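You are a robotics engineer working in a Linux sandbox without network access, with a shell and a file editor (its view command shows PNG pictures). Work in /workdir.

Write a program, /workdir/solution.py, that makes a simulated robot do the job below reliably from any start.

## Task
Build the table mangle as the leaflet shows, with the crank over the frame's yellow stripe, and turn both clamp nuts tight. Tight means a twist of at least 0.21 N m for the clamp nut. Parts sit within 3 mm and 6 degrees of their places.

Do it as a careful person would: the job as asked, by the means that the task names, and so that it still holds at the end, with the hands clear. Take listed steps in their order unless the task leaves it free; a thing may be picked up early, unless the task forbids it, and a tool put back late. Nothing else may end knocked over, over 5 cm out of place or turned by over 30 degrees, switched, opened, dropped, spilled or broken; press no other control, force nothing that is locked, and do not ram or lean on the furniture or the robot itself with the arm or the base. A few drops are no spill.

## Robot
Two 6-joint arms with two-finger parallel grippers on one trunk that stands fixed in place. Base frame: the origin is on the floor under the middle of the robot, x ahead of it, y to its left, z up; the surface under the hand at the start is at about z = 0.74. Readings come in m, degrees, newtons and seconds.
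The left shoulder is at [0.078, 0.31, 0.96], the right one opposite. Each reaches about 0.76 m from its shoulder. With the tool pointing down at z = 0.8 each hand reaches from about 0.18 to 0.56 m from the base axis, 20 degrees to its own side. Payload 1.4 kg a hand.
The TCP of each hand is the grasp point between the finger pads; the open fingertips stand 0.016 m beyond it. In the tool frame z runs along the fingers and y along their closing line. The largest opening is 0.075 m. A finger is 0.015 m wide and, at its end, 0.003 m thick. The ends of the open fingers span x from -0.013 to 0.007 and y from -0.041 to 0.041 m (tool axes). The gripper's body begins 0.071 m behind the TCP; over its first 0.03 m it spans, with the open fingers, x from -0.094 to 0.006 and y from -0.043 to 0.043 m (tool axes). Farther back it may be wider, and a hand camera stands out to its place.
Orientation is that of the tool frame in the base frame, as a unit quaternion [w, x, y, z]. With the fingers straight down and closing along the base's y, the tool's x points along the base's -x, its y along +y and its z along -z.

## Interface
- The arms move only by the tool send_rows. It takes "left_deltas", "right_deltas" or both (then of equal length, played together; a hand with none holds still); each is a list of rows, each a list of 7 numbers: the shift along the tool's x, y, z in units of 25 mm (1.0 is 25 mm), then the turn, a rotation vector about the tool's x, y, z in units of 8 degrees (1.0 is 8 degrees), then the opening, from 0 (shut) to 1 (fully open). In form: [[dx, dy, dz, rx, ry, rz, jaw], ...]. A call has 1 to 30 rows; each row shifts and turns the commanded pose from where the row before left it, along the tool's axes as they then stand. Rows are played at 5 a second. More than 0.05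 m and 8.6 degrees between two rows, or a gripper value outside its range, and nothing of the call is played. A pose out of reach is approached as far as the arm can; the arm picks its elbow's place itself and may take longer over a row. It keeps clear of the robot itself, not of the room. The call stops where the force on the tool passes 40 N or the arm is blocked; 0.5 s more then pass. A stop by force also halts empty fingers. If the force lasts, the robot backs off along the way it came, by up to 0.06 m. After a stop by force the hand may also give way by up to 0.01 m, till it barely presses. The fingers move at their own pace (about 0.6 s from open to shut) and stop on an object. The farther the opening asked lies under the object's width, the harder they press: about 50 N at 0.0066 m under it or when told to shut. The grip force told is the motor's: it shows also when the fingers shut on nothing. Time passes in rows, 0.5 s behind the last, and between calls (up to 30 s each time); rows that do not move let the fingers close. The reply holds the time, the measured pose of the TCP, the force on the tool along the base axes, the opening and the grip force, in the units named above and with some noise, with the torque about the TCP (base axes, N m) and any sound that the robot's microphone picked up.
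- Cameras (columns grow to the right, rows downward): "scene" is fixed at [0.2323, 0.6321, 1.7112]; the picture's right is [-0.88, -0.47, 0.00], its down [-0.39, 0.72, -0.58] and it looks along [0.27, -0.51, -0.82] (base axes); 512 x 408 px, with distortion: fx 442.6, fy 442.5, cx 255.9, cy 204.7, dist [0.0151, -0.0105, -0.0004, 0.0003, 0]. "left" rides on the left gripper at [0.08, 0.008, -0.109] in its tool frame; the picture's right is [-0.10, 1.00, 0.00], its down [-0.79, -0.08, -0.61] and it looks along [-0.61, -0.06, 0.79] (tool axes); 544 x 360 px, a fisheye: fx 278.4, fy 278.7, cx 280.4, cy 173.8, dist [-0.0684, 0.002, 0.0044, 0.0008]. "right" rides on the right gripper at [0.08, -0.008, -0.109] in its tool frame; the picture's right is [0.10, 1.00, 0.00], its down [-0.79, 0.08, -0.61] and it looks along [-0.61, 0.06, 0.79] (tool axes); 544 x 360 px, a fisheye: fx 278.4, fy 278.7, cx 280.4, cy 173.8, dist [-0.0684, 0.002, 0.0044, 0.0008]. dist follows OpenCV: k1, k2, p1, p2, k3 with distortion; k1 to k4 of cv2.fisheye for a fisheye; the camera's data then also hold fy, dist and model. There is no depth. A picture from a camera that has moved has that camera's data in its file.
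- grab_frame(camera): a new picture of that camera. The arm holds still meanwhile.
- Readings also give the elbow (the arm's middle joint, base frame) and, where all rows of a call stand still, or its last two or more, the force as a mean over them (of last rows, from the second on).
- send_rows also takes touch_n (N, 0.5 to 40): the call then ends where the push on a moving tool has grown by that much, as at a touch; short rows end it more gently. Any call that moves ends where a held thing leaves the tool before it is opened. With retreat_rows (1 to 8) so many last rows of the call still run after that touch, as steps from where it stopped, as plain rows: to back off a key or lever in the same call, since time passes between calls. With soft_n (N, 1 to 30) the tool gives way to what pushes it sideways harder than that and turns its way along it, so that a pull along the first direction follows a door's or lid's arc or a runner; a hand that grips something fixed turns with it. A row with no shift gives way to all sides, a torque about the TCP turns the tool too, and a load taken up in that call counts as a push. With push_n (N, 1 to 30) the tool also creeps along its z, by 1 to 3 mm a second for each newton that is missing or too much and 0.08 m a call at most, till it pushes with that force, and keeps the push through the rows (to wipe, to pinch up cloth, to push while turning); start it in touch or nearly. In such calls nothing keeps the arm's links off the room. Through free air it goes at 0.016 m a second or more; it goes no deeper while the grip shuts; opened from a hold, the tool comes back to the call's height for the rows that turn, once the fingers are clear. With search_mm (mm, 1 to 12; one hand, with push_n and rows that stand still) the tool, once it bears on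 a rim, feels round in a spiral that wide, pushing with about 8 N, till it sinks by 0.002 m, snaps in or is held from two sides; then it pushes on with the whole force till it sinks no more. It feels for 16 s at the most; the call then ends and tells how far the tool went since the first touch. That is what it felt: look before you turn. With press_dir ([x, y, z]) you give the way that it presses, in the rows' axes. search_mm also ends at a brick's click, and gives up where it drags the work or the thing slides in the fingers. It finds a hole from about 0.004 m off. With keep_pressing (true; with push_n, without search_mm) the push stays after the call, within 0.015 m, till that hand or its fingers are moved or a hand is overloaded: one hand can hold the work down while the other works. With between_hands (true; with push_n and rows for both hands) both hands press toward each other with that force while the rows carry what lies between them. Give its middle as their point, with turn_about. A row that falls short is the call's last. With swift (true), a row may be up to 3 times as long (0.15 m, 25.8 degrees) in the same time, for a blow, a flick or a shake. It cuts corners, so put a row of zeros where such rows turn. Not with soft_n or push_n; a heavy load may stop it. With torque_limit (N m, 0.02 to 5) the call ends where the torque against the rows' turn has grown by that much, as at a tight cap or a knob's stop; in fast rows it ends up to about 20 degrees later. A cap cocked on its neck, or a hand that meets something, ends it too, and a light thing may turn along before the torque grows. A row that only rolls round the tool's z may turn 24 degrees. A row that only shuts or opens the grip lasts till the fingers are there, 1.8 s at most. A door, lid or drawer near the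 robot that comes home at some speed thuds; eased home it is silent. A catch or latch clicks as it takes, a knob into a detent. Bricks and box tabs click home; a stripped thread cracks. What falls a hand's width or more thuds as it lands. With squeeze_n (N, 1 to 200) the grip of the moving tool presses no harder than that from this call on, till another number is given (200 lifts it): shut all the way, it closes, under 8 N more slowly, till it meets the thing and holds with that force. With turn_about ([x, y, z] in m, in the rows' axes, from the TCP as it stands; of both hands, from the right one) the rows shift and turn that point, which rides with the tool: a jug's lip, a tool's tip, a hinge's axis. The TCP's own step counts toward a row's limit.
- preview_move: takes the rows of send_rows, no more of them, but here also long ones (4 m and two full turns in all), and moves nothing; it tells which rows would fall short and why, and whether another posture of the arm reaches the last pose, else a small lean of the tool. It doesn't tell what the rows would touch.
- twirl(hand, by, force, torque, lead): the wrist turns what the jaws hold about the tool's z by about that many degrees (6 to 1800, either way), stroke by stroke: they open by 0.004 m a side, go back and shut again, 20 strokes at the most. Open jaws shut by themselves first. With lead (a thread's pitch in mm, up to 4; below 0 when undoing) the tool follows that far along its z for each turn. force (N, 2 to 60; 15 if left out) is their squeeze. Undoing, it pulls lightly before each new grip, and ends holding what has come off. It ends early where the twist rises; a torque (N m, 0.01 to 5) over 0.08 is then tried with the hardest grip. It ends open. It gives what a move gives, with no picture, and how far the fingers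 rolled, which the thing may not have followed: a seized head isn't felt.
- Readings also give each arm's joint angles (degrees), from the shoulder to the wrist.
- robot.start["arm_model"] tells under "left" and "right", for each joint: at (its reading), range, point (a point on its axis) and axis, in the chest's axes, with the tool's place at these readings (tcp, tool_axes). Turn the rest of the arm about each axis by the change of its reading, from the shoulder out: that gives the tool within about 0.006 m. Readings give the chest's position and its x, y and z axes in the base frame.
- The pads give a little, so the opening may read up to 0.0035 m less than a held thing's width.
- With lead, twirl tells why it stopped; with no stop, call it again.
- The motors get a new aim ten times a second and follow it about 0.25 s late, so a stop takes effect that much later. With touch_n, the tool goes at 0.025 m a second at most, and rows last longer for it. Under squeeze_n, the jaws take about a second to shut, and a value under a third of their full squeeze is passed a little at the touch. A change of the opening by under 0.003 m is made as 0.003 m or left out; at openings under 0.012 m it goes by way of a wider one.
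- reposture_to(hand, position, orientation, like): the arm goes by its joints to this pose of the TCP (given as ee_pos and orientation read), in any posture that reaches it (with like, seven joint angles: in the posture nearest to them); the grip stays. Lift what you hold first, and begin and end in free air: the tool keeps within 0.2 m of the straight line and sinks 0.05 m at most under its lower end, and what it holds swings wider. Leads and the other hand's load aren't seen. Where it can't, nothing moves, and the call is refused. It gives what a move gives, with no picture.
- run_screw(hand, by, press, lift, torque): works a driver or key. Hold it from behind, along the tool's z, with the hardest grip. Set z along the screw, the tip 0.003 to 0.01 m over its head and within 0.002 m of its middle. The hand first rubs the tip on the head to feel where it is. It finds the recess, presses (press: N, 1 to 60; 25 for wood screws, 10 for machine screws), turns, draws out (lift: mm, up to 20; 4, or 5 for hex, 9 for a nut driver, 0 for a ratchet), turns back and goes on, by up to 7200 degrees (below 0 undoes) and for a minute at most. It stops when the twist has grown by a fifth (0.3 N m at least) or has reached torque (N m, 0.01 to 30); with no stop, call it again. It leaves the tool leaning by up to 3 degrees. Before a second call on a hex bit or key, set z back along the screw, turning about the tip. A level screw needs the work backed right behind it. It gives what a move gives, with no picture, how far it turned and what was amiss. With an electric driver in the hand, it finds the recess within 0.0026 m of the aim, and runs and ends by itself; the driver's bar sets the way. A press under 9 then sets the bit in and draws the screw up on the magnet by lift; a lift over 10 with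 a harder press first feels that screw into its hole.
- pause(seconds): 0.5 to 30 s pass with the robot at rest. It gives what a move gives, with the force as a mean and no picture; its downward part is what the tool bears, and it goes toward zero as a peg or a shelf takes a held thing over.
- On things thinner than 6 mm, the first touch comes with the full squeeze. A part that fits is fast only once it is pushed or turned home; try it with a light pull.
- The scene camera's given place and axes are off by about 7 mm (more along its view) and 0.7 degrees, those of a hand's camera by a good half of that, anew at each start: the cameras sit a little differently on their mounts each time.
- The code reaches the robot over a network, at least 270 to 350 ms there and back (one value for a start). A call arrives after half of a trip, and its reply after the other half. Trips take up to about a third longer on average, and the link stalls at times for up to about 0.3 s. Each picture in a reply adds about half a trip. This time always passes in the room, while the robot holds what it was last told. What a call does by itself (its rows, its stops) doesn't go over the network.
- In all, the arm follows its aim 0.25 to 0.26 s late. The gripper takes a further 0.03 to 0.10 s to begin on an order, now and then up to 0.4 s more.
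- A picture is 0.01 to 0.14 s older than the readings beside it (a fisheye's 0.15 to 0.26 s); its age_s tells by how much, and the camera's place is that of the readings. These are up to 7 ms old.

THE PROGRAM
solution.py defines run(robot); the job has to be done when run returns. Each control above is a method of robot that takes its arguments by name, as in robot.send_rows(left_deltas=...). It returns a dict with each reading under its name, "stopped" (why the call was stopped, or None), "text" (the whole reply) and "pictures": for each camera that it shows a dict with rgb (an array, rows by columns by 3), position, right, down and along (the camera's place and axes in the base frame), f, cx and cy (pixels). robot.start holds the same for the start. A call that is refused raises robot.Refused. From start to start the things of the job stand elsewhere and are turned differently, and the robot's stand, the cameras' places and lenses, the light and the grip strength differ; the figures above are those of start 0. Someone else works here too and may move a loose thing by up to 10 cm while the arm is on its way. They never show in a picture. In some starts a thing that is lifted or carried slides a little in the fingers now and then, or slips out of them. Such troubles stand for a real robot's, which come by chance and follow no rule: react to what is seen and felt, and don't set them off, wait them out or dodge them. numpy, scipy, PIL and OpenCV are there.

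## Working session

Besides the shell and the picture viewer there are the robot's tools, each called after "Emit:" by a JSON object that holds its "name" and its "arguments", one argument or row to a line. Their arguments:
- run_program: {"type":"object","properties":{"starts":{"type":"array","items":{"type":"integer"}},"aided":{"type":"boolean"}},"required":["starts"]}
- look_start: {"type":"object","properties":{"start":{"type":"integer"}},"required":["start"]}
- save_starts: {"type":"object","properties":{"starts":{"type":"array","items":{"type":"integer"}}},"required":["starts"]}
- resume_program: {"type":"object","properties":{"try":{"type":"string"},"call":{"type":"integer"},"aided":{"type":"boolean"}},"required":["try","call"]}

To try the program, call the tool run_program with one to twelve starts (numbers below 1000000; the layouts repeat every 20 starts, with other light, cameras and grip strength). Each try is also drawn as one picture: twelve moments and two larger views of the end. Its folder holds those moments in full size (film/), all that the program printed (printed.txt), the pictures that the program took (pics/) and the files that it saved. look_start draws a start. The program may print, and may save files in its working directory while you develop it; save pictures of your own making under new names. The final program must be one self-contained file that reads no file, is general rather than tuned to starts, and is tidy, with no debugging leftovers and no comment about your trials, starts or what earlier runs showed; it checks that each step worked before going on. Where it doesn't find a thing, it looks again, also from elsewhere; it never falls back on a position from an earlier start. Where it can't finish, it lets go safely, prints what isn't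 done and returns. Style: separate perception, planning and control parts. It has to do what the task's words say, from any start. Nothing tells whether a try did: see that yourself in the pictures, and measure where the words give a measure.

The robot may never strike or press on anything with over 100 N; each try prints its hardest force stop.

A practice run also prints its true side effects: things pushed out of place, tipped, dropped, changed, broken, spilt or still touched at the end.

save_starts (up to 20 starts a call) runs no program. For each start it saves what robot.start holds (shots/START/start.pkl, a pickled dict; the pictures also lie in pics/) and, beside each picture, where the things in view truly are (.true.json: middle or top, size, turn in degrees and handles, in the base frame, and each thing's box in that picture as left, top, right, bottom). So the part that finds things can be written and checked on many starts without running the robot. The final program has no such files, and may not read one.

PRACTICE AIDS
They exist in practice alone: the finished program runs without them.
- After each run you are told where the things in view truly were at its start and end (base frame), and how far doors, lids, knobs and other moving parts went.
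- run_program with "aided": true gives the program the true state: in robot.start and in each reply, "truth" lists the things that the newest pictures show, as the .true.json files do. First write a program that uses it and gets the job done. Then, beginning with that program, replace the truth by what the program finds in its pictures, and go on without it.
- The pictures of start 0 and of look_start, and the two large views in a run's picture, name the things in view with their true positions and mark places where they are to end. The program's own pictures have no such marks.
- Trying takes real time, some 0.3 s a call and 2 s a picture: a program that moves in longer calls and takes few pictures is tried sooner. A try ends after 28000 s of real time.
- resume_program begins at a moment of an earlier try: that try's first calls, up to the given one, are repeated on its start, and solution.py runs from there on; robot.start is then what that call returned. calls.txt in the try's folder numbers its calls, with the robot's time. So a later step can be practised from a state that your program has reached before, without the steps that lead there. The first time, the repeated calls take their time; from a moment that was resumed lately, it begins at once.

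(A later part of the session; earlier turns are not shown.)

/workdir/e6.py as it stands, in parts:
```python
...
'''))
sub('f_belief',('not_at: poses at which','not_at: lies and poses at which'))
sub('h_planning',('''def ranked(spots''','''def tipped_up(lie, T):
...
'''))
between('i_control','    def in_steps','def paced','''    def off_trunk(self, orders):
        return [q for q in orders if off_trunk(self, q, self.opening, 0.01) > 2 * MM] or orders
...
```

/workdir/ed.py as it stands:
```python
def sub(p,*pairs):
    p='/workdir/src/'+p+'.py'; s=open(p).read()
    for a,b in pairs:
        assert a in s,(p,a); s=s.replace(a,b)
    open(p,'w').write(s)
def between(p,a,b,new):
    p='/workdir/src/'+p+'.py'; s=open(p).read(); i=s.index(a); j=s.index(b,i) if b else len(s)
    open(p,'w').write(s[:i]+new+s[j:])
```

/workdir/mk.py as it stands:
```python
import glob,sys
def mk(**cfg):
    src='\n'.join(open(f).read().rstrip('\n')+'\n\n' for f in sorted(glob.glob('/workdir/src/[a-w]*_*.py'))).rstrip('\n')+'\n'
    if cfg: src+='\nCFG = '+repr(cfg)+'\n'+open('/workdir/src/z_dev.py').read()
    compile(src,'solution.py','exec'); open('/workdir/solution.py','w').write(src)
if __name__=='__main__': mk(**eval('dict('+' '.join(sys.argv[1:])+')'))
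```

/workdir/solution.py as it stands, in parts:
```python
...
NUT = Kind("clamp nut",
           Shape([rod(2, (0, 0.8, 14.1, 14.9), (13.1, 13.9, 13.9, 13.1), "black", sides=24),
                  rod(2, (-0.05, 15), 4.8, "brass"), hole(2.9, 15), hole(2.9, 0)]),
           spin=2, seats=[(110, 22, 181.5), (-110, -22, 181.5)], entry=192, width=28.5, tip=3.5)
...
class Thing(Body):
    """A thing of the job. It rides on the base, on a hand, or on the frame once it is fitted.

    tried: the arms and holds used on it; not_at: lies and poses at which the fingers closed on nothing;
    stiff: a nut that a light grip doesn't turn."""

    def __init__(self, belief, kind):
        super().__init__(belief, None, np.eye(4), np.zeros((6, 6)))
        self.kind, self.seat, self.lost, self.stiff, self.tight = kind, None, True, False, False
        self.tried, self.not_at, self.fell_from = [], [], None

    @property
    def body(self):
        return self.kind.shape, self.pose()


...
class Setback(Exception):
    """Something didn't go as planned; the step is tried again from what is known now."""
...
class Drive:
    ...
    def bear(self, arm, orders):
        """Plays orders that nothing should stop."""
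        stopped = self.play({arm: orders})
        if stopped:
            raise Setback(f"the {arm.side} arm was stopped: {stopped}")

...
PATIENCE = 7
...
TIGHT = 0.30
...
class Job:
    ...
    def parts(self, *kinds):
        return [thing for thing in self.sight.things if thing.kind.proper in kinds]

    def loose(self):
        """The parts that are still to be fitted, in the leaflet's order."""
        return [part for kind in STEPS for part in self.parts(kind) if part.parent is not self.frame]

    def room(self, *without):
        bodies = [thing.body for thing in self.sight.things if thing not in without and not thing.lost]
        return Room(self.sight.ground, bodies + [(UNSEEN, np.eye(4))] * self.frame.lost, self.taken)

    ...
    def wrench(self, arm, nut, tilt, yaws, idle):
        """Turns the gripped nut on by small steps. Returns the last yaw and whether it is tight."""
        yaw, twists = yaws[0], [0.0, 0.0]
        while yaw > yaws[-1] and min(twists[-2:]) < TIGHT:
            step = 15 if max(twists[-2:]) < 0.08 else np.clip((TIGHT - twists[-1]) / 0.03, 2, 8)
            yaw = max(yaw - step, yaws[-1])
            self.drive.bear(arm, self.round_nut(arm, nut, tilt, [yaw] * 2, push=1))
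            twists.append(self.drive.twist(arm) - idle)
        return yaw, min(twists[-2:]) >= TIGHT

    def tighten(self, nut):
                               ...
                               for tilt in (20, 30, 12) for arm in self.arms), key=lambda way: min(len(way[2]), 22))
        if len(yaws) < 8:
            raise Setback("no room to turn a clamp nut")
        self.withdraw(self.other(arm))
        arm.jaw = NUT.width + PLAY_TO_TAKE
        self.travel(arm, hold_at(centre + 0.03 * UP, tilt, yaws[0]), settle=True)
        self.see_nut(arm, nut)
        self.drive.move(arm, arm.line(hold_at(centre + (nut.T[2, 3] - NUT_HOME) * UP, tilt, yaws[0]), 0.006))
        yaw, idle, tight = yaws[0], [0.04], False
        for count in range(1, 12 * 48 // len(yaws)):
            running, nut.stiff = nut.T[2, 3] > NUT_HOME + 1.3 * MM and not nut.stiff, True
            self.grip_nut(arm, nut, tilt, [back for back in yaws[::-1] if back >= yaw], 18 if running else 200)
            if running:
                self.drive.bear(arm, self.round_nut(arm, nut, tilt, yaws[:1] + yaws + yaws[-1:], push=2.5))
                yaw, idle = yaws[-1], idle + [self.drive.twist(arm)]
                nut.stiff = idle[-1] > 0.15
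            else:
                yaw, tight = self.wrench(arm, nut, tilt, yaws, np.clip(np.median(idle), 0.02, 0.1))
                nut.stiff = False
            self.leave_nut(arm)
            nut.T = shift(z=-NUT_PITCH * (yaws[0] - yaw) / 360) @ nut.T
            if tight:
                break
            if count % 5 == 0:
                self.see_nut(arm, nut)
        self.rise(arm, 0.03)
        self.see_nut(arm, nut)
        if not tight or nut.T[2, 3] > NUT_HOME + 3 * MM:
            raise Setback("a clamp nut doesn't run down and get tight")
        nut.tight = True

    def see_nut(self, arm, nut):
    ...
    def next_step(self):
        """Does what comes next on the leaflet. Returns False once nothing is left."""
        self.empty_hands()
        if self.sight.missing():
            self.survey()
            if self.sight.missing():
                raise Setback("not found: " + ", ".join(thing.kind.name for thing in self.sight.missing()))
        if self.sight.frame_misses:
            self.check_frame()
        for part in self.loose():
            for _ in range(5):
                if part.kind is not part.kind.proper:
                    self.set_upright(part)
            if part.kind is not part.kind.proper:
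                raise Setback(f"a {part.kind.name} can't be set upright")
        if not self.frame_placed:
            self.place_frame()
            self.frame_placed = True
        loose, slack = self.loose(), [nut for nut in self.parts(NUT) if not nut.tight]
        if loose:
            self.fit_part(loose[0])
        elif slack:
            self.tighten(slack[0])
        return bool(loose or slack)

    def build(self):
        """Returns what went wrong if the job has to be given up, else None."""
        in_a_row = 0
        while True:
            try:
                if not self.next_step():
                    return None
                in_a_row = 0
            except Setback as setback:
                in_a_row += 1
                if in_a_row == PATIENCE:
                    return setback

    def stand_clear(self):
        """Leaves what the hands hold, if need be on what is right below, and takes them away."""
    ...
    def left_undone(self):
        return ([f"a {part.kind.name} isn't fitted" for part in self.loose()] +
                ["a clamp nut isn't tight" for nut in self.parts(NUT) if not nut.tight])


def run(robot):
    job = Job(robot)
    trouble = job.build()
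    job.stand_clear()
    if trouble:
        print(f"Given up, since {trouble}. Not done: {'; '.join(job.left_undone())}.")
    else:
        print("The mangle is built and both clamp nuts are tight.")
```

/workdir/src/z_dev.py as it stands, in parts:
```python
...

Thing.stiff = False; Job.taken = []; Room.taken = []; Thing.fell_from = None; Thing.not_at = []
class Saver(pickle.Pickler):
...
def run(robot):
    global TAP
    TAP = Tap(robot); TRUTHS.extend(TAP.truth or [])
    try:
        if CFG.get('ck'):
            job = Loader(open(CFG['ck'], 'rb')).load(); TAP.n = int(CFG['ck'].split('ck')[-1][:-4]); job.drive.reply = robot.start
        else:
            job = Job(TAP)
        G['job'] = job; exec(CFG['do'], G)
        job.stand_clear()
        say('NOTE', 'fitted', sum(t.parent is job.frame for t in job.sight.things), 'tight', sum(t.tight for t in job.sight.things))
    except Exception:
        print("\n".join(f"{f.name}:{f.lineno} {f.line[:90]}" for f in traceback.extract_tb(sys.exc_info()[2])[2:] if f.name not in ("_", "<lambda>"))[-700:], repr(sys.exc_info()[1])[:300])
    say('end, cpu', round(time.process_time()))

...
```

```bash
cd /workdir && python - <<'E'
from ed import *
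sub('f_belief',
("    stiff: a nut that a light grip doesn't turn.\"\"\"","    stiff: a nut that a light grip doesn't turn; twist: the torque (N m) to which a nut has been pulled.\"\"\""),
("self.kind, self.seat, self.lost, self.stiff, self.tight = kind, None, True, False, False","self.kind, self.seat, self.lost, self.stiff, self.twist = kind, None, True, False, 0.0"))
sub('j_job',
("Returns the last yaw and whether it is tight.","Returns the last yaw and the twist beyond the idle one."),
("        return yaw, min(twists[-2:]) >= TIGHT\n","        return yaw, min(twists[-2:])\n"),
("yaw, idle, tight = yaws[0], [0.04], False","yaw, idle, twist = yaws[0], [0.04], 0.0"),
("yaw, tight = self.wrench(","yaw, twist = self.wrench("),
("            if tight:\n","            if twist >= TIGHT:\n"),
("        if not tight or nut.T[2, 3]","        if twist < TIGHT or nut.T[2, 3]"),
("        nut.tight = True\n","        nut.twist = twist\n"),
("        loose, slack = self.loose(), [nut for nut in self.parts(NUT) if not nut.tight]\n","        loose, slack = self.loose(), self.slack_nuts()\n"),
("    def room(self, *without):\n","    def slack_nuts(self):\n        return [nut for nut in self.parts(NUT) if nut.twist < TIGHT]\n\n    def room(self, *without):\n"),
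("                [\"a clamp nut isn't tight\" for nut in self.parts(NUT) if not nut.tight])","                [\"a clamp nut isn't tight\" for _ in self.slack_nuts()])"),
("                if in_a_row == PATIENCE:\n                    return setback\n","                if in_a_row == PATIENCE:\n                    return setback\n                print(f\"Trying again, since {setback}.\")\n"),
("        print(\"The mangle is built and both clamp nuts are tight.\")",
 "        twists = \" and \".join(f\"{nut.twist:.2f}\" for nut in job.parts(NUT))\n        print(f\"The mangle is built, and the clamp nuts are tight at {twists} N m.\")"))
sub('i_control',
("            raise Setback(f\"the {arm.side} arm was stopped: {stopped}\")",
 "            load = f\" with a {arm.held.kind.name}\" if arm.held else \"\"\n            raise Setback(f\"the {arm.side} arm{load} was stopped: {stopped}\")"))
sub('z_dev',("sum(t.tight for t in job.sight.things)","sum(t.twist >= TIGHT for t in job.sight.things)"),("Thing.stiff = False;","Thing.twist = 0.0; Thing.stiff = False;"))
E
grep -n "tight\b" src/[a-w]*_*.py | cut -c1-170; awk 'length>120{print FILENAME":"FNR": "length}' src/[a-w]*_*.py; python mk.py && cp solution.py bak/solution_clean_2.py && diff bak/solution_clean_1.py solution.py | grep -c '^[<>]'
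python - <<'E'
import glob,cv2,numpy as np
ims=[]
for r in ('050_start1000','050_start1005','050_start1006','050_start1008','050_start1009'):
    fs=sorted(glob.glob(f'/workdir/runs/{r}/pics/*.png'),key=lambda f:int(f.split('/')[-1].split('_')[0]))
    for side in ('left','right'):
        f=[x for x in fs if side in x][-1]
        im=cv2.imread(f); cv2.putText(im,r[-4:]+' '+f.split('/')[-1],(4,16),0,.55,(0,255,255),1); ims.append(im[:300,72:472])
cv2.imwrite('/workdir/v/ends050b.png',np.vstack([np.hstack(ims[i:i+4]+[ims[0]*0]*(4-len(ims[i:i+4]))) for i in range(0,10,4)]))
E
```

```text
src/j_job.py:427:        """Runs a nut down its stud with a light grip, and pulls it tight with a hard one."""
src/j_job.py:458:            raise Setback("a clamp nut doesn't run down and get tight")
src/j_job.py:656:                ["a clamp nut isn't tight" for _ in self.slack_nuts()])
src/j_job.py:667:        print(f"The mangle is built, and the clamp nuts are tight at {twists} N m.")
32
```

View /workdir/v/ends050b.png

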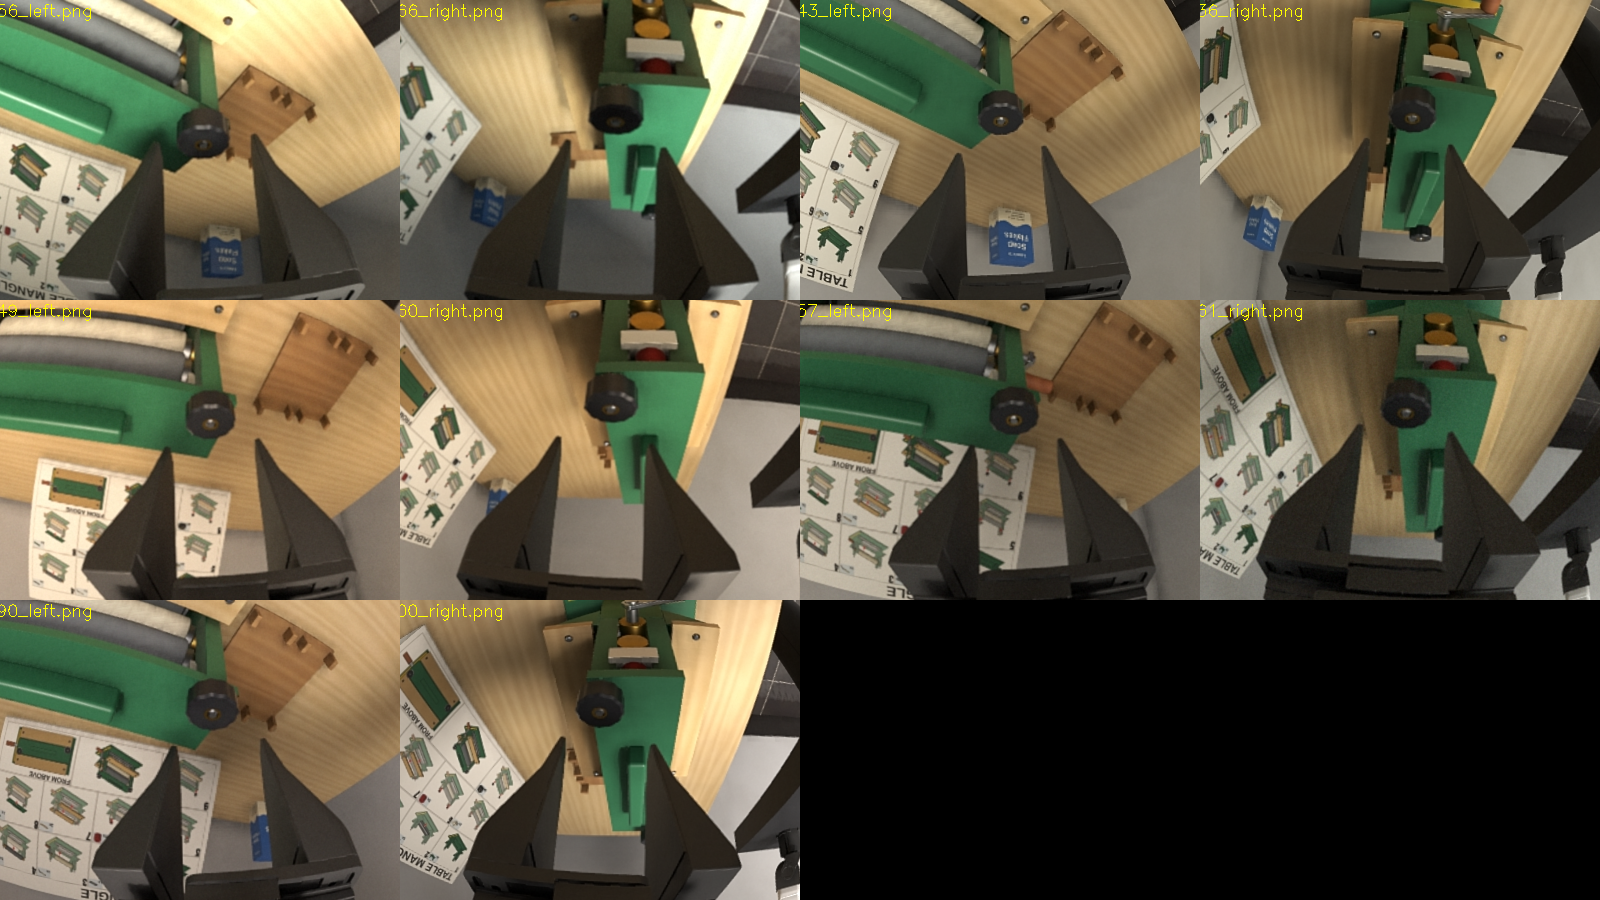

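Emit:
{"name": "run_program", "arguments": {
  "starts": [2010,2011,2012,2013,2014,2015,2016,2017,2018,2019]
}}

```text
start 2010: the program ran to its end; ended at 1989 s after 684 calls; force stops 0; side effects: none; picture: runs/051_start2010/film.png
truly, at the start (base frame, m): mangle frame middle [0.592, 0.01, 0.836], turned -80.0 degrees; crank roller middle [0.467, 0.227, 0.759], turned 0.0 degrees; pressure roller middle [0.434, 0.315, 0.766], turned 0.0 degrees; drip pan middle [0.509, 0.471, 0.75], turned -69.0 degrees; mangle top bar middle [0.556, -0.224, 0.768], turned 2.0 degrees; bearing block middle [0.344, 0.082, 0.753], turned -6.0 degrees; feed board middle [0.56, -0.42, 0.758], turned 11.0 degrees; rubber spring middle [0.389, -0.251, 0.748], turned -9.0 degrees; bearing block middle [0.426, -0.132, 0.753], turned 69.0 degrees; feed board middle [0.545, -0.346, 0.758], turned 11.0 degrees; rubber spring middle [0.359, -0.342, 0.748], turned 130.0 degrees; clamp nut middle [0.436, 0.04, 0.747], turned -133.0 degrees; clamp nut middle [0.354, -0.036, 0.747], turned 107.0 degrees; roller rest middle [0.434, 0.28, 0.754], turned -90.0 degrees; ribbed board middle [0.543, -0.336, 0.747], turned -79.0 degrees
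truly, at the end (base frame, m): mangle frame middle [0.425, 0.027, 0.836], turned -90.0 degrees; crank roller middle [0.408, -0.005, 0.81], turned -90.0 degrees; pressure roller middle [0.425, 0.028, 0.86], turned -90.0 degrees; drip pan middle [0.425, 0.028, 0.762], turned -90.0 degrees; mangle top bar middle [0.425, 0.028, 0.922], turned 89.0 degrees; bearing block middle [0.425, 0.138, 0.885], turned 90.0 degrees; feed board middle [0.482, 0.027, 0.826], turned 90.0 degrees; bearing block middle [0.424, -0.083, 0.885], turned 90.0 degrees; feed board middle [0.368, 0.027, 0.826], turned 90.0 degrees; rubber spring middle [0.424, -0.083, 0.898], turned 43.0 degrees; clamp nut middle [0.404, 0.137, 0.923], turned -150.0 degrees; clamp nut middle [0.446, -0.083, 0.923], turned 85.0 degrees; roller rest middle [0.434, 0.281, 0.754], turned -90.0 degrees; ribbed board middle [0.543, -0.336, 0.747], turned -79.0 degrees
Trying again, since the right arm with a rubber spring was stopped: stopped in row 4 (right hand): the held thing left the tool; the commanded pose is now the measured one.
Trying again, since the right arm with a rubber spring was stopped: stopped in row 4 (right hand): the held thing left the tool; the commanded pose is now the measured one.
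Trying again, since the left arm was stopped: stopped in row 27 (left hand): the held thing left the tool; the commanded pose is now the measured one.
The mangle is built, and the clamp nuts are tight at 0.43 and 0.38 N m.

start 2011: the program ran to its end; ended at 1867 s after 613 calls; force stops 0; side effects: none; picture: runs/051_start2011/film.png
truly, at the start (base frame, m): mangle frame middle [0.553, -0.055, 0.836], turned -99.0 degrees; crank roller middle [0.497, 0.193, 0.759], turned 2.0 degrees; pressure roller middle [0.461, 0.281, 0.766], turned 2.0 degrees; drip pan middle [0.509, 0.451, 0.75], turned -47.0 degrees; mangle top bar middle [0.543, -0.336, 0.768], turned -3.0 degrees; bearing block middle [0.277, -0.009, 0.753], turned -152.0 degrees; feed board middle [0.534, -0.496, 0.758], turned -3.0 degrees; rubber spring middle [0.377, 0.004, 0.748], turned 9.0 degrees; bearing block middle [0.349, 0.054, 0.753], turned 10.0 degrees; feed board middle [0.538, -0.421, 0.758], turned -3.0 degrees; rubber spring middle [0.364, -0.08, 0.748], turned 121.0 degrees; clamp nut middle [0.417, -0.055, 0.747], turned -150.0 degrees; clamp nut middle [0.311, -0.103, 0.747], turned 41.0 degrees; roller rest middle [0.462, 0.246, 0.754], turned -88.0 degrees; ribbed board middle [0.539, -0.411, 0.747], turned -93.0 degrees
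truly, at the end (base frame, m): mangle frame middle [0.424, 0.007, 0.836], turned -92.0 degrees; crank roller middle [0.406, -0.025, 0.81], turned -92.0 degrees; pressure roller middle [0.425, 0.008, 0.86], turned -92.0 degrees; drip pan middle [0.424, 0.008, 0.762], turned -92.0 degrees; mangle top bar middle [0.425, 0.008, 0.922], turned 88.0 degrees; bearing block middle [0.422, -0.103, 0.885], turned 88.0 degrees; feed board middle [0.481, 0.006, 0.826], turned 88.0 degrees; bearing block middle [0.428, 0.118, 0.885], turned 88.0 degrees; feed board middle [0.368, 0.009, 0.826], turned 88.0 degrees; rubber spring middle [0.422, -0.103, 0.898], turned 72.0 degrees; clamp nut middle [0.406, 0.118, 0.923], turned -147.0 degrees; clamp nut middle [0.443, -0.103, 0.923], turned 26.0 degrees; ribbed board middle [0.539, -0.411, 0.747], turned -93.0 degrees; roller rest middle [0.462, 0.246, 0.754], turned -88.0 degrees
Trying again, since the fingers didn't close on a clamp nut.
Trying again, since the right arm was stopped: stopped in row 18 (right hand): the held thing left the tool; the commanded pose is now the measured one.
The mangle is built, and the clamp nuts are tight at 0.30 and 0.46 N m.

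start 2012: the program ran to its end; ended at 1826 s after 616 calls; force stops 0; side effects: none; picture: runs/051_start2012/film.png
truly, at the start (base frame, m): mangle frame middle [0.501, -0.086, 0.836], turned -94.0 degrees; crank roller middle [0.469, 0.122, 0.759], turned 0.0 degrees; pressure roller middle [0.436, 0.211, 0.766], turned 0.0 degrees; drip pan middle [0.394, 0.391, 0.75], turned 69.0 degrees; mangle top bar middle [0.523, -0.39, 0.768], turned -15.0 degrees; bearing block middle [0.277, -0.126, 0.753], turned 63.0 degrees; feed board middle [0.481, -0.544, 0.758], turned -15.0 degrees; rubber spring middle [0.37, -0.259, 0.748], turned -156.0 degrees; bearing block middle [0.375, -0.14, 0.753], turned -24.0 degrees; feed board middle [0.5, -0.472, 0.758], turned -15.0 degrees; rubber spring middle [0.334, -0.008, 0.748], turned -96.0 degrees; clamp nut middle [0.575, -0.288, 0.747], turned -72.0 degrees; clamp nut middle [0.371, -0.062, 0.747], turned -168.0 degrees; roller rest middle [0.436, 0.176, 0.754], turned -90.0 degrees; ribbed board middle [0.503, -0.462, 0.747], turned -105.0 degrees
truly, at the end (base frame, m): mangle frame middle [0.424, -0.036, 0.836], turned -91.0 degrees; crank roller middle [0.406, -0.067, 0.81], turned -91.0 degrees; pressure roller middle [0.425, -0.035, 0.86], turned -91.0 degrees; drip pan middle [0.424, -0.036, 0.762], turned -91.0 degrees; mangle top bar middle [0.425, -0.036, 0.922], turned 89.0 degrees; bearing block middle [0.427, 0.075, 0.886], turned -91.0 degrees; feed board middle [0.481, -0.037, 0.826], turned 89.0 degrees; rubber spring middle [0.422, -0.147, 0.899], turned -157.0 degrees; bearing block middle [0.422, -0.146, 0.886], turned -91.0 degrees; feed board middle [0.367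, -0.035, 0.826], turned 89.0 degrees; rubber spring middle [0.426, 0.075, 0.899], turned -75.0 degrees; clamp nut middle [0.444, -0.146, 0.923], turned -73.0 degrees; clamp nut middle [0.404, 0.075, 0.923], turned -170.0 degrees; ribbed board middle [0.503, -0.463, 0.747], turned -105.0 degrees; roller rest middle [0.436, 0.176, 0.754], turned -90.0 degrees
Trying again, since a clamp nut isn't where it was.
The mangle is built, and the clamp nuts are tight at 0.36 and 0.30 N m.

start 2013: the program ran to its end; ended at 838 s after 307 calls; force stops 0; side effects: none; picture: runs/051_start2013/film.png
truly, at the start (base frame, m): mangle frame middle [0.558, 0.07, 0.836], turned -89.0 degrees; crank roller middle [0.48, 0.282, 0.759], turned 2.0 degrees; pressure roller middle [0.444, 0.369, 0.766], turned 2.0 degrees; drip pan middle [0.49, 0.579, 0.75], turned 167.0 degrees; mangle top bar middle [0.615, -0.232, 0.768], turned 4.0 degrees; bearing block middle [0.344, -0.022, 0.753], turned -163.0 degrees; feed board middle [0.544, -0.387, 0.758], turned -1.0 degrees; rubber spring middle [0.445, -0.125, 0.748], turned -148.0 degrees; bearing block middle [0.52, 0.446, 0.753], turned 150.0 degrees; feed board middle [0.546, -0.312, 0.758], turned -1.0 degrees; rubber spring middle [0.519, -0.124, 0.748], turned -144.0 degrees; clamp nut middle [0.43, 0.184, 0.747], turned 54.0 degrees; clamp nut middle [0.439, 0.007, 0.747], turned 109.0 degrees; roller rest middle [0.446, 0.334, 0.754], turned -88.0 degrees; ribbed board middle [0.547, -0.302, 0.747], turned -91.0 degrees
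truly, at the end (base frame, m): mangle frame middle [0.423, 0.03, 0.836], turned -90.0 degrees; crank roller middle [0.48, 0.282, 0.759], turned 2.0 degrees; mangle top bar middle [0.615, -0.232, 0.768], turned 4.0 degrees; bearing block middle [0.399, -0.225, 0.754], turned 89.0 degrees; feed board middle [0.544, -0.387, 0.758], turned -1.0 degrees; rubber spring middle [0.376, -0.373, 0.748], turned -178.0 degrees; feed board middle [0.546, -0.312, 0.758], turned -1.0 degrees; clamp nut middle [0.378, -0.449, 0.747], turned 35.0 degrees; roller rest middle [0.446, 0.334, 0.754], turned -88.0 degrees; ribbed board middle [0.547, -0.302, 0.747], turned -91.0 degrees
Trying again, since the left arm with a drip pan was stopped: stopped in row 13 (left hand): the held thing left the tool; the commanded pose is now the measured one.
Trying again, since not found: drip pan.
Trying again, since not found: drip pan.
Trying again, since not found: drip pan.
Trying again, since the left arm with a drip pan was stopped: stopped in row 4 (left hand): the held thing left the tool; the commanded pose is now the measured one.
Trying again, since not found: drip pan.
Given up, since not found: drip pan. Not done: a drip pan isn't fitted; a crank roller isn't fitted; a pressure roller isn't fitted; a bearing block isn't fitted; a bearing block isn't fitted; a rubber spring isn't fitted; a rubber spring isn't fitted; a feed board isn't fitted; a feed board isn't fitted; a top bar isn't fitted; a clamp nut isn't fitted; a clamp nut isn't fitted; a clamp nut isn't tight; a clamp nut isn't tight.

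start 2014: the program ran to its end; ended at 1800 s after 615 calls; force stops 0; side effects: none; picture: runs/051_start2014/film.png
truly, at the start (base frame, m): mangle frame middle [0.549, -0.046, 0.836], turned -88.0 degrees; crank roller middle [0.426, 0.171, 0.759], turned 1.0 degrees; pressure roller middle [0.392, 0.258, 0.766], turned 1.0 degrees; drip pan middle [0.426, 0.4, 0.75], turned -19.0 degrees; mangle top bar middle [0.442, -0.293, 0.768], turned 15.0 degrees; bearing block middle [0.307, 0.066, 0.753], turned -72.0 degrees; feed board middle [0.483, -0.448, 0.758], turned 15.0 degrees; rubber spring middle [0.363, -0.091, 0.748], turned -49.0 degrees; bearing block middle [0.375, 0.03, 0.753], turned -3.0 degrees; feed board middle [0.464, -0.375, 0.758], turned 15.0 degrees; rubber spring middle [0.396, -0.169, 0.748], turned 159.0 degrees; clamp nut middle [0.311, -0.075, 0.747], turned -30.0 degrees; clamp nut middle [0.421, -0.055, 0.747], turned -46.0 degrees; ribbed board middle [0.461, -0.366, 0.747], turned -75.0 degrees; roller rest middle [0.393, 0.223, 0.754], turned -89.0 degrees
truly, at the end (base frame, m): mangle frame middle [0.433, -0.02, 0.836], turned -91.0 degrees; crank roller middle [0.418, -0.051, 0.806], turned -91.0 degrees; pressure roller middle [0.432, -0.019, 0.86], turned -91.0 degrees; drip pan middle [0.433, -0.019, 0.762], turned -91.0 degrees; mangle top bar middle [0.432, -0.019, 0.922], turned 89.0 degrees; bearing block middle [0.43, -0.13, 0.885], turned -91.0 degrees; feed board middle [0.489, -0.021, 0.826], turned 89.0 degrees; rubber spring middle [0.434, 0.091, 0.898], turned 26.0 degrees; bearing block middle [0.434, 0.091, 0.885], turned 89.0 degrees; feed board middle [0.376, -0.019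, 0.826], turned 89.0 degrees; rubber spring middle [0.43, -0.13, 0.898], turned 129.0 degrees; clamp nut middle [0.453, -0.13, 0.923], turned -51.0 degrees; clamp nut middle [0.413, 0.091, 0.923], turned -41.0 degrees; ribbed board middle [0.461, -0.365, 0.747], turned -75.0 degrees; roller rest middle [0.393, 0.223, 0.754], turned -89.0 degrees
The mangle is built, and the clamp nuts are tight at 0.38 and 0.51 N m.

start 2015: the program ran to its end; ended at 2079 s after 731 calls; force stops 0; side effects: none; picture: runs/051_start2015/film.png
truly, at the start (base frame, m): mangle frame middle [0.51, 0.115, 0.836], turned -175.0 degrees; crank roller middle [0.482, 0.358, 0.759], turned 2.0 degrees; pressure roller middle [0.447, 0.446, 0.766], turned 2.0 degrees; drip pan middle [0.473, 0.574, 0.75], turned 22.0 degrees; mangle top bar middle [0.591, -0.146, 0.768], turned 161.0 degrees; bearing block middle [0.309, 0.21, 0.753], turned 139.0 degrees; feed board middle [0.479, -0.262, 0.758], turned -22.0 degrees; rubber spring middle [0.28, 0.096, 0.748], turned -1.0 degrees; bearing block middle [0.35, -0.067, 0.753], turned 27.0 degrees; feed board middle [0.507, -0.193, 0.758], turned -22.0 degrees; rubber spring middle [0.574, 0.257, 0.748], turned 52.0 degrees; clamp nut middle [0.333, 0.102, 0.747], turned -170.0 degrees; clamp nut middle [0.318, 0.008, 0.747], turned -138.0 degrees; ribbed board middle [0.511, -0.184, 0.747], turned -112.0 degrees; roller rest middle [0.448, 0.411, 0.754], turned -88.0 degrees
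truly, at the end (base frame, m): mangle frame middle [0.425, 0.107, 0.836], turned 99.0 degrees; crank roller middle [0.44, 0.143, 0.82], turned 99.0 degrees; pressure roller middle [0.425, 0.108, 0.86], turned -81.0 degrees; drip pan middle [0.425, 0.107, 0.762], turned -81.0 degrees; mangle top bar middle [0.425, 0.108, 0.922], turned -82.0 degrees; bearing block middle [0.409, 0.216, 0.886], turned 99.0 degrees; feed board middle [0.481, 0.116, 0.826], turned -81.0 degrees; rubber spring middle [0.441, -0.003, 0.899], turned -64.0 degrees; bearing block middle [0.442, -0.003, 0.886], turned -81.0 degrees; feed board middle [0.369, 0.098, 0.826], turned 99.0 degrees; rubber spring middle [0.409, 0.216, 0.899], turned 89.0 degrees; clamp nut middle [0.463, 0.001, 0.923], turned 171.0 degrees; clamp nut middle [0.387, 0.212, 0.923], turned -135.0 degrees; roller rest middle [0.448, 0.409, 0.754], turned -89.0 degrees; ribbed board middle [0.511, -0.184, 0.747], turned -112.0 degrees
Trying again, since something lies where a feed board was to be set down.
Trying again, since the right arm with a feed board was stopped: stopped in row 4 (right hand): the held thing left the tool; the commanded pose is now the measured one.
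Trying again, since the fingers didn't close on a clamp nut.
The mangle is built, and the clamp nuts are tight at 0.32 and 0.39 N m.

start 2016: the program ran to its end; ended at 1996 s after 667 calls; force stops 0; side effects: none; picture: runs/051_start2016/film.png
truly, at the start (base frame, m): mangle frame middle [0.545, -0.04, 0.836], turned -90.0 degrees; crank roller middle [0.536, 0.17, 0.759], turned -1.0 degrees; pressure roller middle [0.505, 0.259, 0.766], turned -1.0 degrees; drip pan middle [0.559, 0.421, 0.75], turned -9.0 degrees; mangle top bar middle [0.464, -0.246, 0.768], turned 170.0 degrees; bearing block middle [0.333, -0.119, 0.753], turned -62.0 degrees; feed board middle [0.46, -0.439, 0.758], turned 10.0 degrees; rubber spring middle [0.345, 0.15, 0.748], turned -145.0 degrees; bearing block middle [0.377, -0.028, 0.753], turned -160.0 degrees; feed board middle [0.447, -0.366, 0.758], turned 10.0 degrees; rubber spring middle [0.428, -0.14, 0.748], turned 30.0 degrees; clamp nut middle [0.388, 0.088, 0.747], turned 22.0 degrees; clamp nut middle [0.438, -0.555, 0.747], turned -87.0 degrees; ribbed board middle [0.445, -0.356, 0.747], turned -80.0 degrees; roller rest middle [0.505, 0.224, 0.754], turned -91.0 degrees
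truly, at the end (base frame, m): mangle frame middle [0.433, -0.002, 0.836], turned -91.0 degrees; crank roller middle [0.416, -0.034, 0.81], turned -91.0 degrees; pressure roller middle [0.434, -0.001, 0.86], turned -91.0 degrees; drip pan middle [0.433, -0.002, 0.762], turned -91.0 degrees; mangle top bar middle [0.432, -0.002, 0.922], turned -91.0 degrees; bearing block middle [0.433, -0.112, 0.885], turned -91.0 degrees; feed board middle [0.49, -0.003, 0.826], turned 89.0 degrees; rubber spring middle [0.435, 0.109, 0.898], turned -114.0 degrees; bearing block middle [0.435, 0.109, 0.885], turned -91.0 degrees; feed board middle [0.377, -0.001, 0.826], turned 89.0 degrees; rubber spring middle [0.432, -0.112, 0.898], turned 41.0 degrees; clamp nut middle [0.412, 0.108, 0.923], turned 12.0 degrees; clamp nut middle [0.454, -0.112, 0.923], turned -44.0 degrees; ribbed board middle [0.445, -0.356, 0.747], turned -80.0 degrees; roller rest middle [0.505, 0.224, 0.754], turned -91.0 degrees
Trying again, since the right arm was stopped: stopped in row 11 (right hand): the held thing left the tool; the commanded pose is now the measured one.
The mangle is built, and the clamp nuts are tight at 0.32 and 0.46 N m.

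start 2017: the program ran to its end; ended at 1859 s after 647 calls; force stops 0; side effects: none; picture: runs/051_start2017/film.png
truly, at the start (base frame, m): mangle frame middle [0.627, -0.067, 0.836], turned -92.0 degrees; crank roller middle [0.583, 0.209, 0.759], turned 8.0 degrees; pressure roller middle [0.539, 0.292, 0.766], turned 8.0 degrees; drip pan middle [0.562, 0.468, 0.75], turned 57.0 degrees; mangle top bar middle [0.591, -0.302, 0.768], turned 157.0 degrees; bearing block middle [0.466, -0.162, 0.753], turned 150.0 degrees; feed board middle [0.55, -0.475, 0.758], turned -23.0 degrees; rubber spring middle [0.412, -0.295, 0.748], turned 113.0 degrees; bearing block middle [0.509, 0.108, 0.753], turned 70.0 degrees; feed board middle [0.579, -0.406, 0.758], turned -23.0 degrees; rubber spring middle [0.446, 0.071, 0.748], turned 151.0 degrees; clamp nut middle [0.453, -0.093, 0.747], turned -39.0 degrees; clamp nut middle [0.444, -0.022, 0.747], turned 62.0 degrees; roller rest middle [0.544, 0.258, 0.754], turned -82.0 degrees
truly, at the end (base frame, m): mangle frame middle [0.426, -0.002, 0.836], turned -91.0 degrees; crank roller middle [0.408, -0.034, 0.81], turned -91.0 degrees; pressure roller middle [0.427, -0.002, 0.86], turned -91.0 degrees; drip pan middle [0.426, -0.002, 0.762], turned -91.0 degrees; mangle top bar middle [0.427, -0.002, 0.922], turned -91.0 degrees; bearing block middle [0.425, -0.112, 0.886], turned 89.0 degrees; feed board middle [0.483, -0.004, 0.826], turned 89.0 degrees; rubber spring middle [0.424, -0.112, 0.898], turned 105.0 degrees; bearing block middle [0.428, 0.108, 0.886], turned 89.0 degrees; feed board middle [0.37, -0.002, 0.826], turned 89.0 degrees; rubber spring middle [0.429, 0.108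, 0.899], turned 179.0 degrees; clamp nut middle [0.446, -0.113, 0.923], turned -40.0 degrees; clamp nut middle [0.406, 0.108, 0.923], turned 68.0 degrees; ribbed board middle [0.583, -0.397, 0.747], turned -113.0 degrees; roller rest middle [0.544, 0.258, 0.754], turned -82.0 degrees
The mangle is built, and the clamp nuts are tight at 0.35 and 0.34 N m.

start 2018: the program ran to its end; ended at 1668 s after 566 calls; force stops 0; side effects: none; picture: runs/051_start2018/film.png
truly, at the start (base frame, m): mangle frame middle [0.63, -0.041, 0.836], turned -72.0 degrees; crank roller middle [0.621, 0.178, 0.759], turned 0.0 degrees; pressure roller middle [0.588, 0.267, 0.766], turned 0.0 degrees; drip pan middle [0.56, 0.437, 0.75], turned -3.0 degrees; mangle top bar middle [0.604, -0.301, 0.767], turned -169.0 degrees; bearing block middle [0.44, 0.02, 0.753], turned 74.0 degrees; feed board middle [0.544, -0.469, 0.758], turned 10.0 degrees; rubber spring middle [0.478, -0.144, 0.748], turned -130.0 degrees; bearing block middle [0.482, -0.066, 0.753], turned 177.0 degrees; feed board middle [0.531, -0.395, 0.758], turned 10.0 degrees; rubber spring middle [0.562, -0.222, 0.748], turned -94.0 degrees; clamp nut middle [0.432, 0.132, 0.747], turned 27.0 degrees; clamp nut middle [0.411, -0.209, 0.747], turned 81.0 degrees; ribbed board middle [0.529, -0.385, 0.747], turned -80.0 degrees; roller rest middle [0.588, 0.232, 0.754], turned -90.0 degrees
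truly, at the end (base frame, m): mangle frame middle [0.485, -0.005, 0.836], turned -91.0 degrees; crank roller middle [0.468, -0.036, 0.81], turned -91.0 degrees; pressure roller middle [0.486, -0.004, 0.86], turned -91.0 degrees; drip pan middle [0.486, -0.004, 0.762], turned -91.0 degrees; mangle top bar middle [0.604, -0.301, 0.767], turned -169.0 degrees; bearing block middle [0.487, 0.106, 0.885], turned 89.0 degrees; feed board middle [0.544, -0.469, 0.758], turned 10.0 degrees; rubber spring middle [0.487, 0.106, 0.898], turned -95.0 degrees; bearing block middle [0.484, -0.114, 0.885], turned 89.0 degrees; feed board middle [0.429, -0.004, 0.826], turned 89.0 degrees; rubber spring middle [0.484, -0.114, 0.898], turned -96.0 degrees; clamp nut middle [0.456, 0.525, 0.747], turned 87.0 degrees; clamp nut middle [0.475, 0.349, 0.747], turned 112.0 degrees; ribbed board middle [0.529, -0.385, 0.747], turned -80.0 degrees; roller rest middle [0.588, 0.232, 0.754], turned -90.0 degrees
Trying again, since a pressure roller has shifted in the fingers.
Trying again, since the fingers didn't get round a pressure roller.
Trying again, since a rubber spring isn't where it was.
Trying again, since no way to bring a feed board.
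Trying again, since no way to bring a feed board.
Trying again, since no way to bring a feed board.
Trying again, since no way to bring a feed board.
Trying again, since no way to bring a feed board.
Trying again, since no way to bring a feed board.
Given up, since no way to bring a feed board. Not done: a feed board isn't fitted; a top bar isn't fitted; a clamp nut isn't fitted; a clamp nut isn't fitted; a clamp nut isn't tight; a clamp nut isn't tight.

start 2019: the program ran to its end; ended at 1865 s after 633 calls; force stops 0; side effects: none; picture: runs/051_start2019/film.png
truly, at the start (base frame, m): mangle frame middle [0.567, -0.079, 0.836], turned -92.0 degrees; crank roller middle [0.526, 0.13, 0.759], turned 2.0 degrees; pressure roller middle [0.49, 0.217, 0.766], turned 2.0 degrees; drip pan middle [0.452, 0.364, 0.75], turned -143.0 degrees; mangle top bar middle [0.477, -0.365, 0.768], turned 23.0 degrees; bearing block middle [0.359, -0.218, 0.753], turned -44.0 degrees; feed board middle [0.54, -0.512, 0.758], turned 23.0 degrees; rubber spring middle [0.682, -0.175, 0.748], turned -116.0 degrees; bearing block middle [0.328, 0.075, 0.753], turned -40.0 degrees; feed board middle [0.51, -0.443, 0.758], turned 23.0 degrees; rubber spring middle [0.437, -0.1, 0.748], turned -23.0 degrees; clamp nut middle [0.357, -0.055, 0.747], turned 33.0 degrees; clamp nut middle [0.419, -0.038, 0.747], turned 44.0 degrees; ribbed board middle [0.506, -0.434, 0.747], turned -67.0 degrees; roller rest middle [0.491, 0.182, 0.754], turned -88.0 degrees
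truly, at the end (base frame, m): mangle frame middle [0.434, -0.049, 0.836], turned -92.0 degrees; crank roller middle [0.416, -0.08, 0.81], turned -92.0 degrees; pressure roller middle [0.435, -0.049, 0.86], turned -92.0 degrees; drip pan middle [0.435, -0.05, 0.762], turned 88.0 degrees; mangle top bar middle [0.433, -0.05, 0.922], turned 88.0 degrees; bearing block middle [0.431, -0.16, 0.886], turned -92.0 degrees; feed board middle [0.491, -0.051, 0.826], turned 88.0 degrees; rubber spring middle [0.43, -0.16, 0.899], turned -133.0 degrees; bearing block middle [0.438, 0.061, 0.886], turned 88.0 degrees; feed board middle [0.378, -0.048, 0.826], turned 88.0 degrees; clamp nut middle [0.453, -0.16, 0.923], turned -10.0 degrees; clamp nut middle [0.415, 0.061, 0.923], turned 48.0 degrees; ribbed board middle [0.506, -0.434, 0.747], turned -67.0 degrees; roller rest middle [0.491, 0.182, 0.754], turned -88.0 degrees
The mangle is built, and the clamp nuts are tight at 0.36 and 0.37 N m.
```

```bash
cd /workdir && cp -r src bak/src_051 && ls runs/051_start2013/pics/*.png | sed 's/.*\///; s/.png//' | sort -n | tr '\n' ' '; echo; awk '{printf "%s:%s ", $1, substr($4,1,1)}' runs/051_start2013/calls.txt | cut -c1-2200
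```

```text
000_left 000_right 000_scene 004_left 006_left 009_left 011_left 014_left 016_left 020_right 023_right 025_right 028_right 031_right 033_right 036_right 038_right 041_right 048_right 051_right 057_right 061_left 066_left 068_left 074_left 079_right 086_right 088_right 094_right 097_right 101_right 104_right 109_right 112_right 118_right 120_right 126_right 131_left 135_right 144_left 145_right 149_left 151_left 156_left 158_left 164_left 168_right 173_right 175_right 180_right 185_left 190_right 198_left 199_right 203_left 206_left 210_left 213_left 218_left 220_left 226_left 231_left 233_left 235_left 238_right 242_left 244_left 246_left 248_left 250_left 252_left 256_right 259_left 261_left 263_left 265_left 267_left 271_right 274_left 276_left 278_left 280_left 282_left 285_right 289_left 291_left 293_left 295_left 297_left 299_left 302_left 309_left 311_left 313_left 316_right 319_left 322_left 324_left 326_left 328_left 330_left 332_left 334_left 338_right 341_left 343_left 345_left 347_left 349_left 
1:s 2:s 3:g 4:s 5:g 6:s 7:g 8:s 9:g 10:s 11:g 12:s 13:g 14:s 15:s 16:g 17:s 18:g 19:s 20:g 21:s 22:g 23:s 24:g 25:s 26:g 27:s 28:g 29:s 30:g 31:s 32:g 33:s 34:s 35:s 36:s 37:g 38:s 39:g 40:s 41:s 42:s 43:s 44:g 45:s 46:s 47:g 48:s 49:s 50:s 51:g 52:s 53:g 54:s 55:s 56:s 57:s 58:g 59:s 60:s 61:s 62:g 63:s 64:s 65:s 66:s 67:g 68:s 69:g 70:s 71:s 72:s 73:s 74:g 75:s 76:g 77:s 78:s 79:s 80:g 81:s 82:g 83:s 84:s 85:s 86:s 87:g 88:s 89:g 90:s 91:s 92:s 93:s 94:g 95:s 96:g 97:s 98:s 99:s 100:s 101:g 102:s 103:s 104:s 105:g 106:s 107:s 108:s 109:g 110:s 111:s 112:s 113:s 114:s 115:s 116:s 117:g 118:g 119:s 120:s 121:g 122:s 123:g 124:s 125:s 126:s 127:g 128:s 129:g 130:s 131:s 132:s 133:s 134:g 135:s 136:s 137:s 138:g 139:s 140:s 141:s 142:g 143:s 144:g 145:s 146:s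 147:s 148:s 149:g 150:s 151:s 152:s 153:g 154:s 155:s 156:s 157:g 158:s 159:s 160:s 161:s 162:s 163:s 164:s 165:g 166:g 167:s 168:s 169:g 170:s 171:s 172:g 173:s 174:s 175:s 176:g 177:s 178:g 179:s 180:s 181:s 182:s 183:g 184:s 185:g 186:s 187:s 188:s 189:s 190:g 191:s 192:s 193:s 194:s 195:g 196:s 197:g 198:s 199:g 200:s 201:s 202:g 203:s 204:s 205:g 206:s 207:g 208:s 209:g 210:s 211:g 212:s 213:g 214:s 215:g 216:s 217:s 218:g 219:s 220:s 221:g 222:s 223:g 224:s 225:g 226:s 227:g 228:s 229:g 230:s 231:s 232:g 233:s 234:s 235:g 236:s 237:g 238:s 239:g 240:s 241:g 242:s 243:g 244:s 245:s 246:g 247:s 248:s 249:g 250:s 251:g 252:s 253:g 254:s 255:g 256:s 257:g 258:s 259:g 260:s 261:g 262:s 263:s 264:s 265:s 266:s 267:s 268:g 269:s 270:g 271:s 272:g 273:s 274:s 275:g 276:s 277:s 278:g 279:s 280:g 281:s 282:g 283:s 284:g 285:s 286:g 287:s 288:g 289:s 290:g 291:s 292:g 293:s 294:s 295:g 296:s 297:s 298:g 299:s 300:g 301:s 302:g 303:s 304:g 305:s 306:g 307:s 
```

View /workdir/runs/051_start2013/film.png

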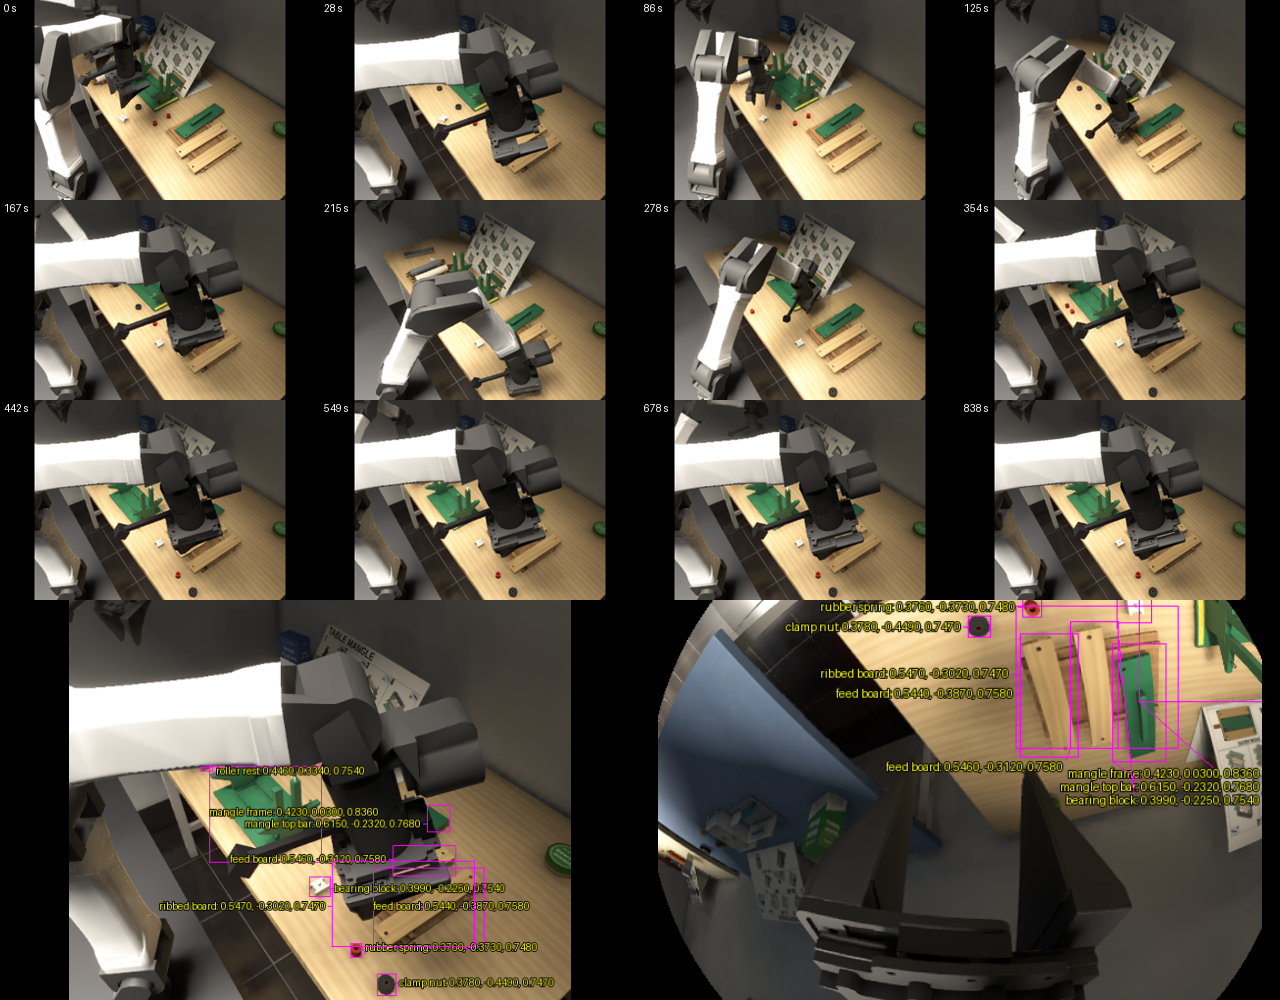

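```bash
cd /workdir && cat > pm.py <<'E'
import sys,glob,cv2,numpy as np
run=sys.argv[1]; out=sys.argv[2]; ims=[]
for n in sys.argv[3:]:
    f=glob.glob(f'/workdir/runs/{run}/pics/{int(n):03d}_*.png')[0]
    im=cv2.imread(f); im=(255*(im/255)**.8).astype('u1'); cv2.putText(im,f.split('/')[-1][:-4],(4,16),0,.55,(0,255,255),1); ims.append(im)
while len(ims)%3: ims.append(ims[0]*0)
cv2.imwrite('/workdir/v/'+out+'.png',np.vstack([np.hstack(ims[i:i+3]) for i in range(0,len(ims),3)]))
E
python pm.py 051_start2013 a2013 210 213 218 226 231 233 302 309 311
```

```text
(no output)
```

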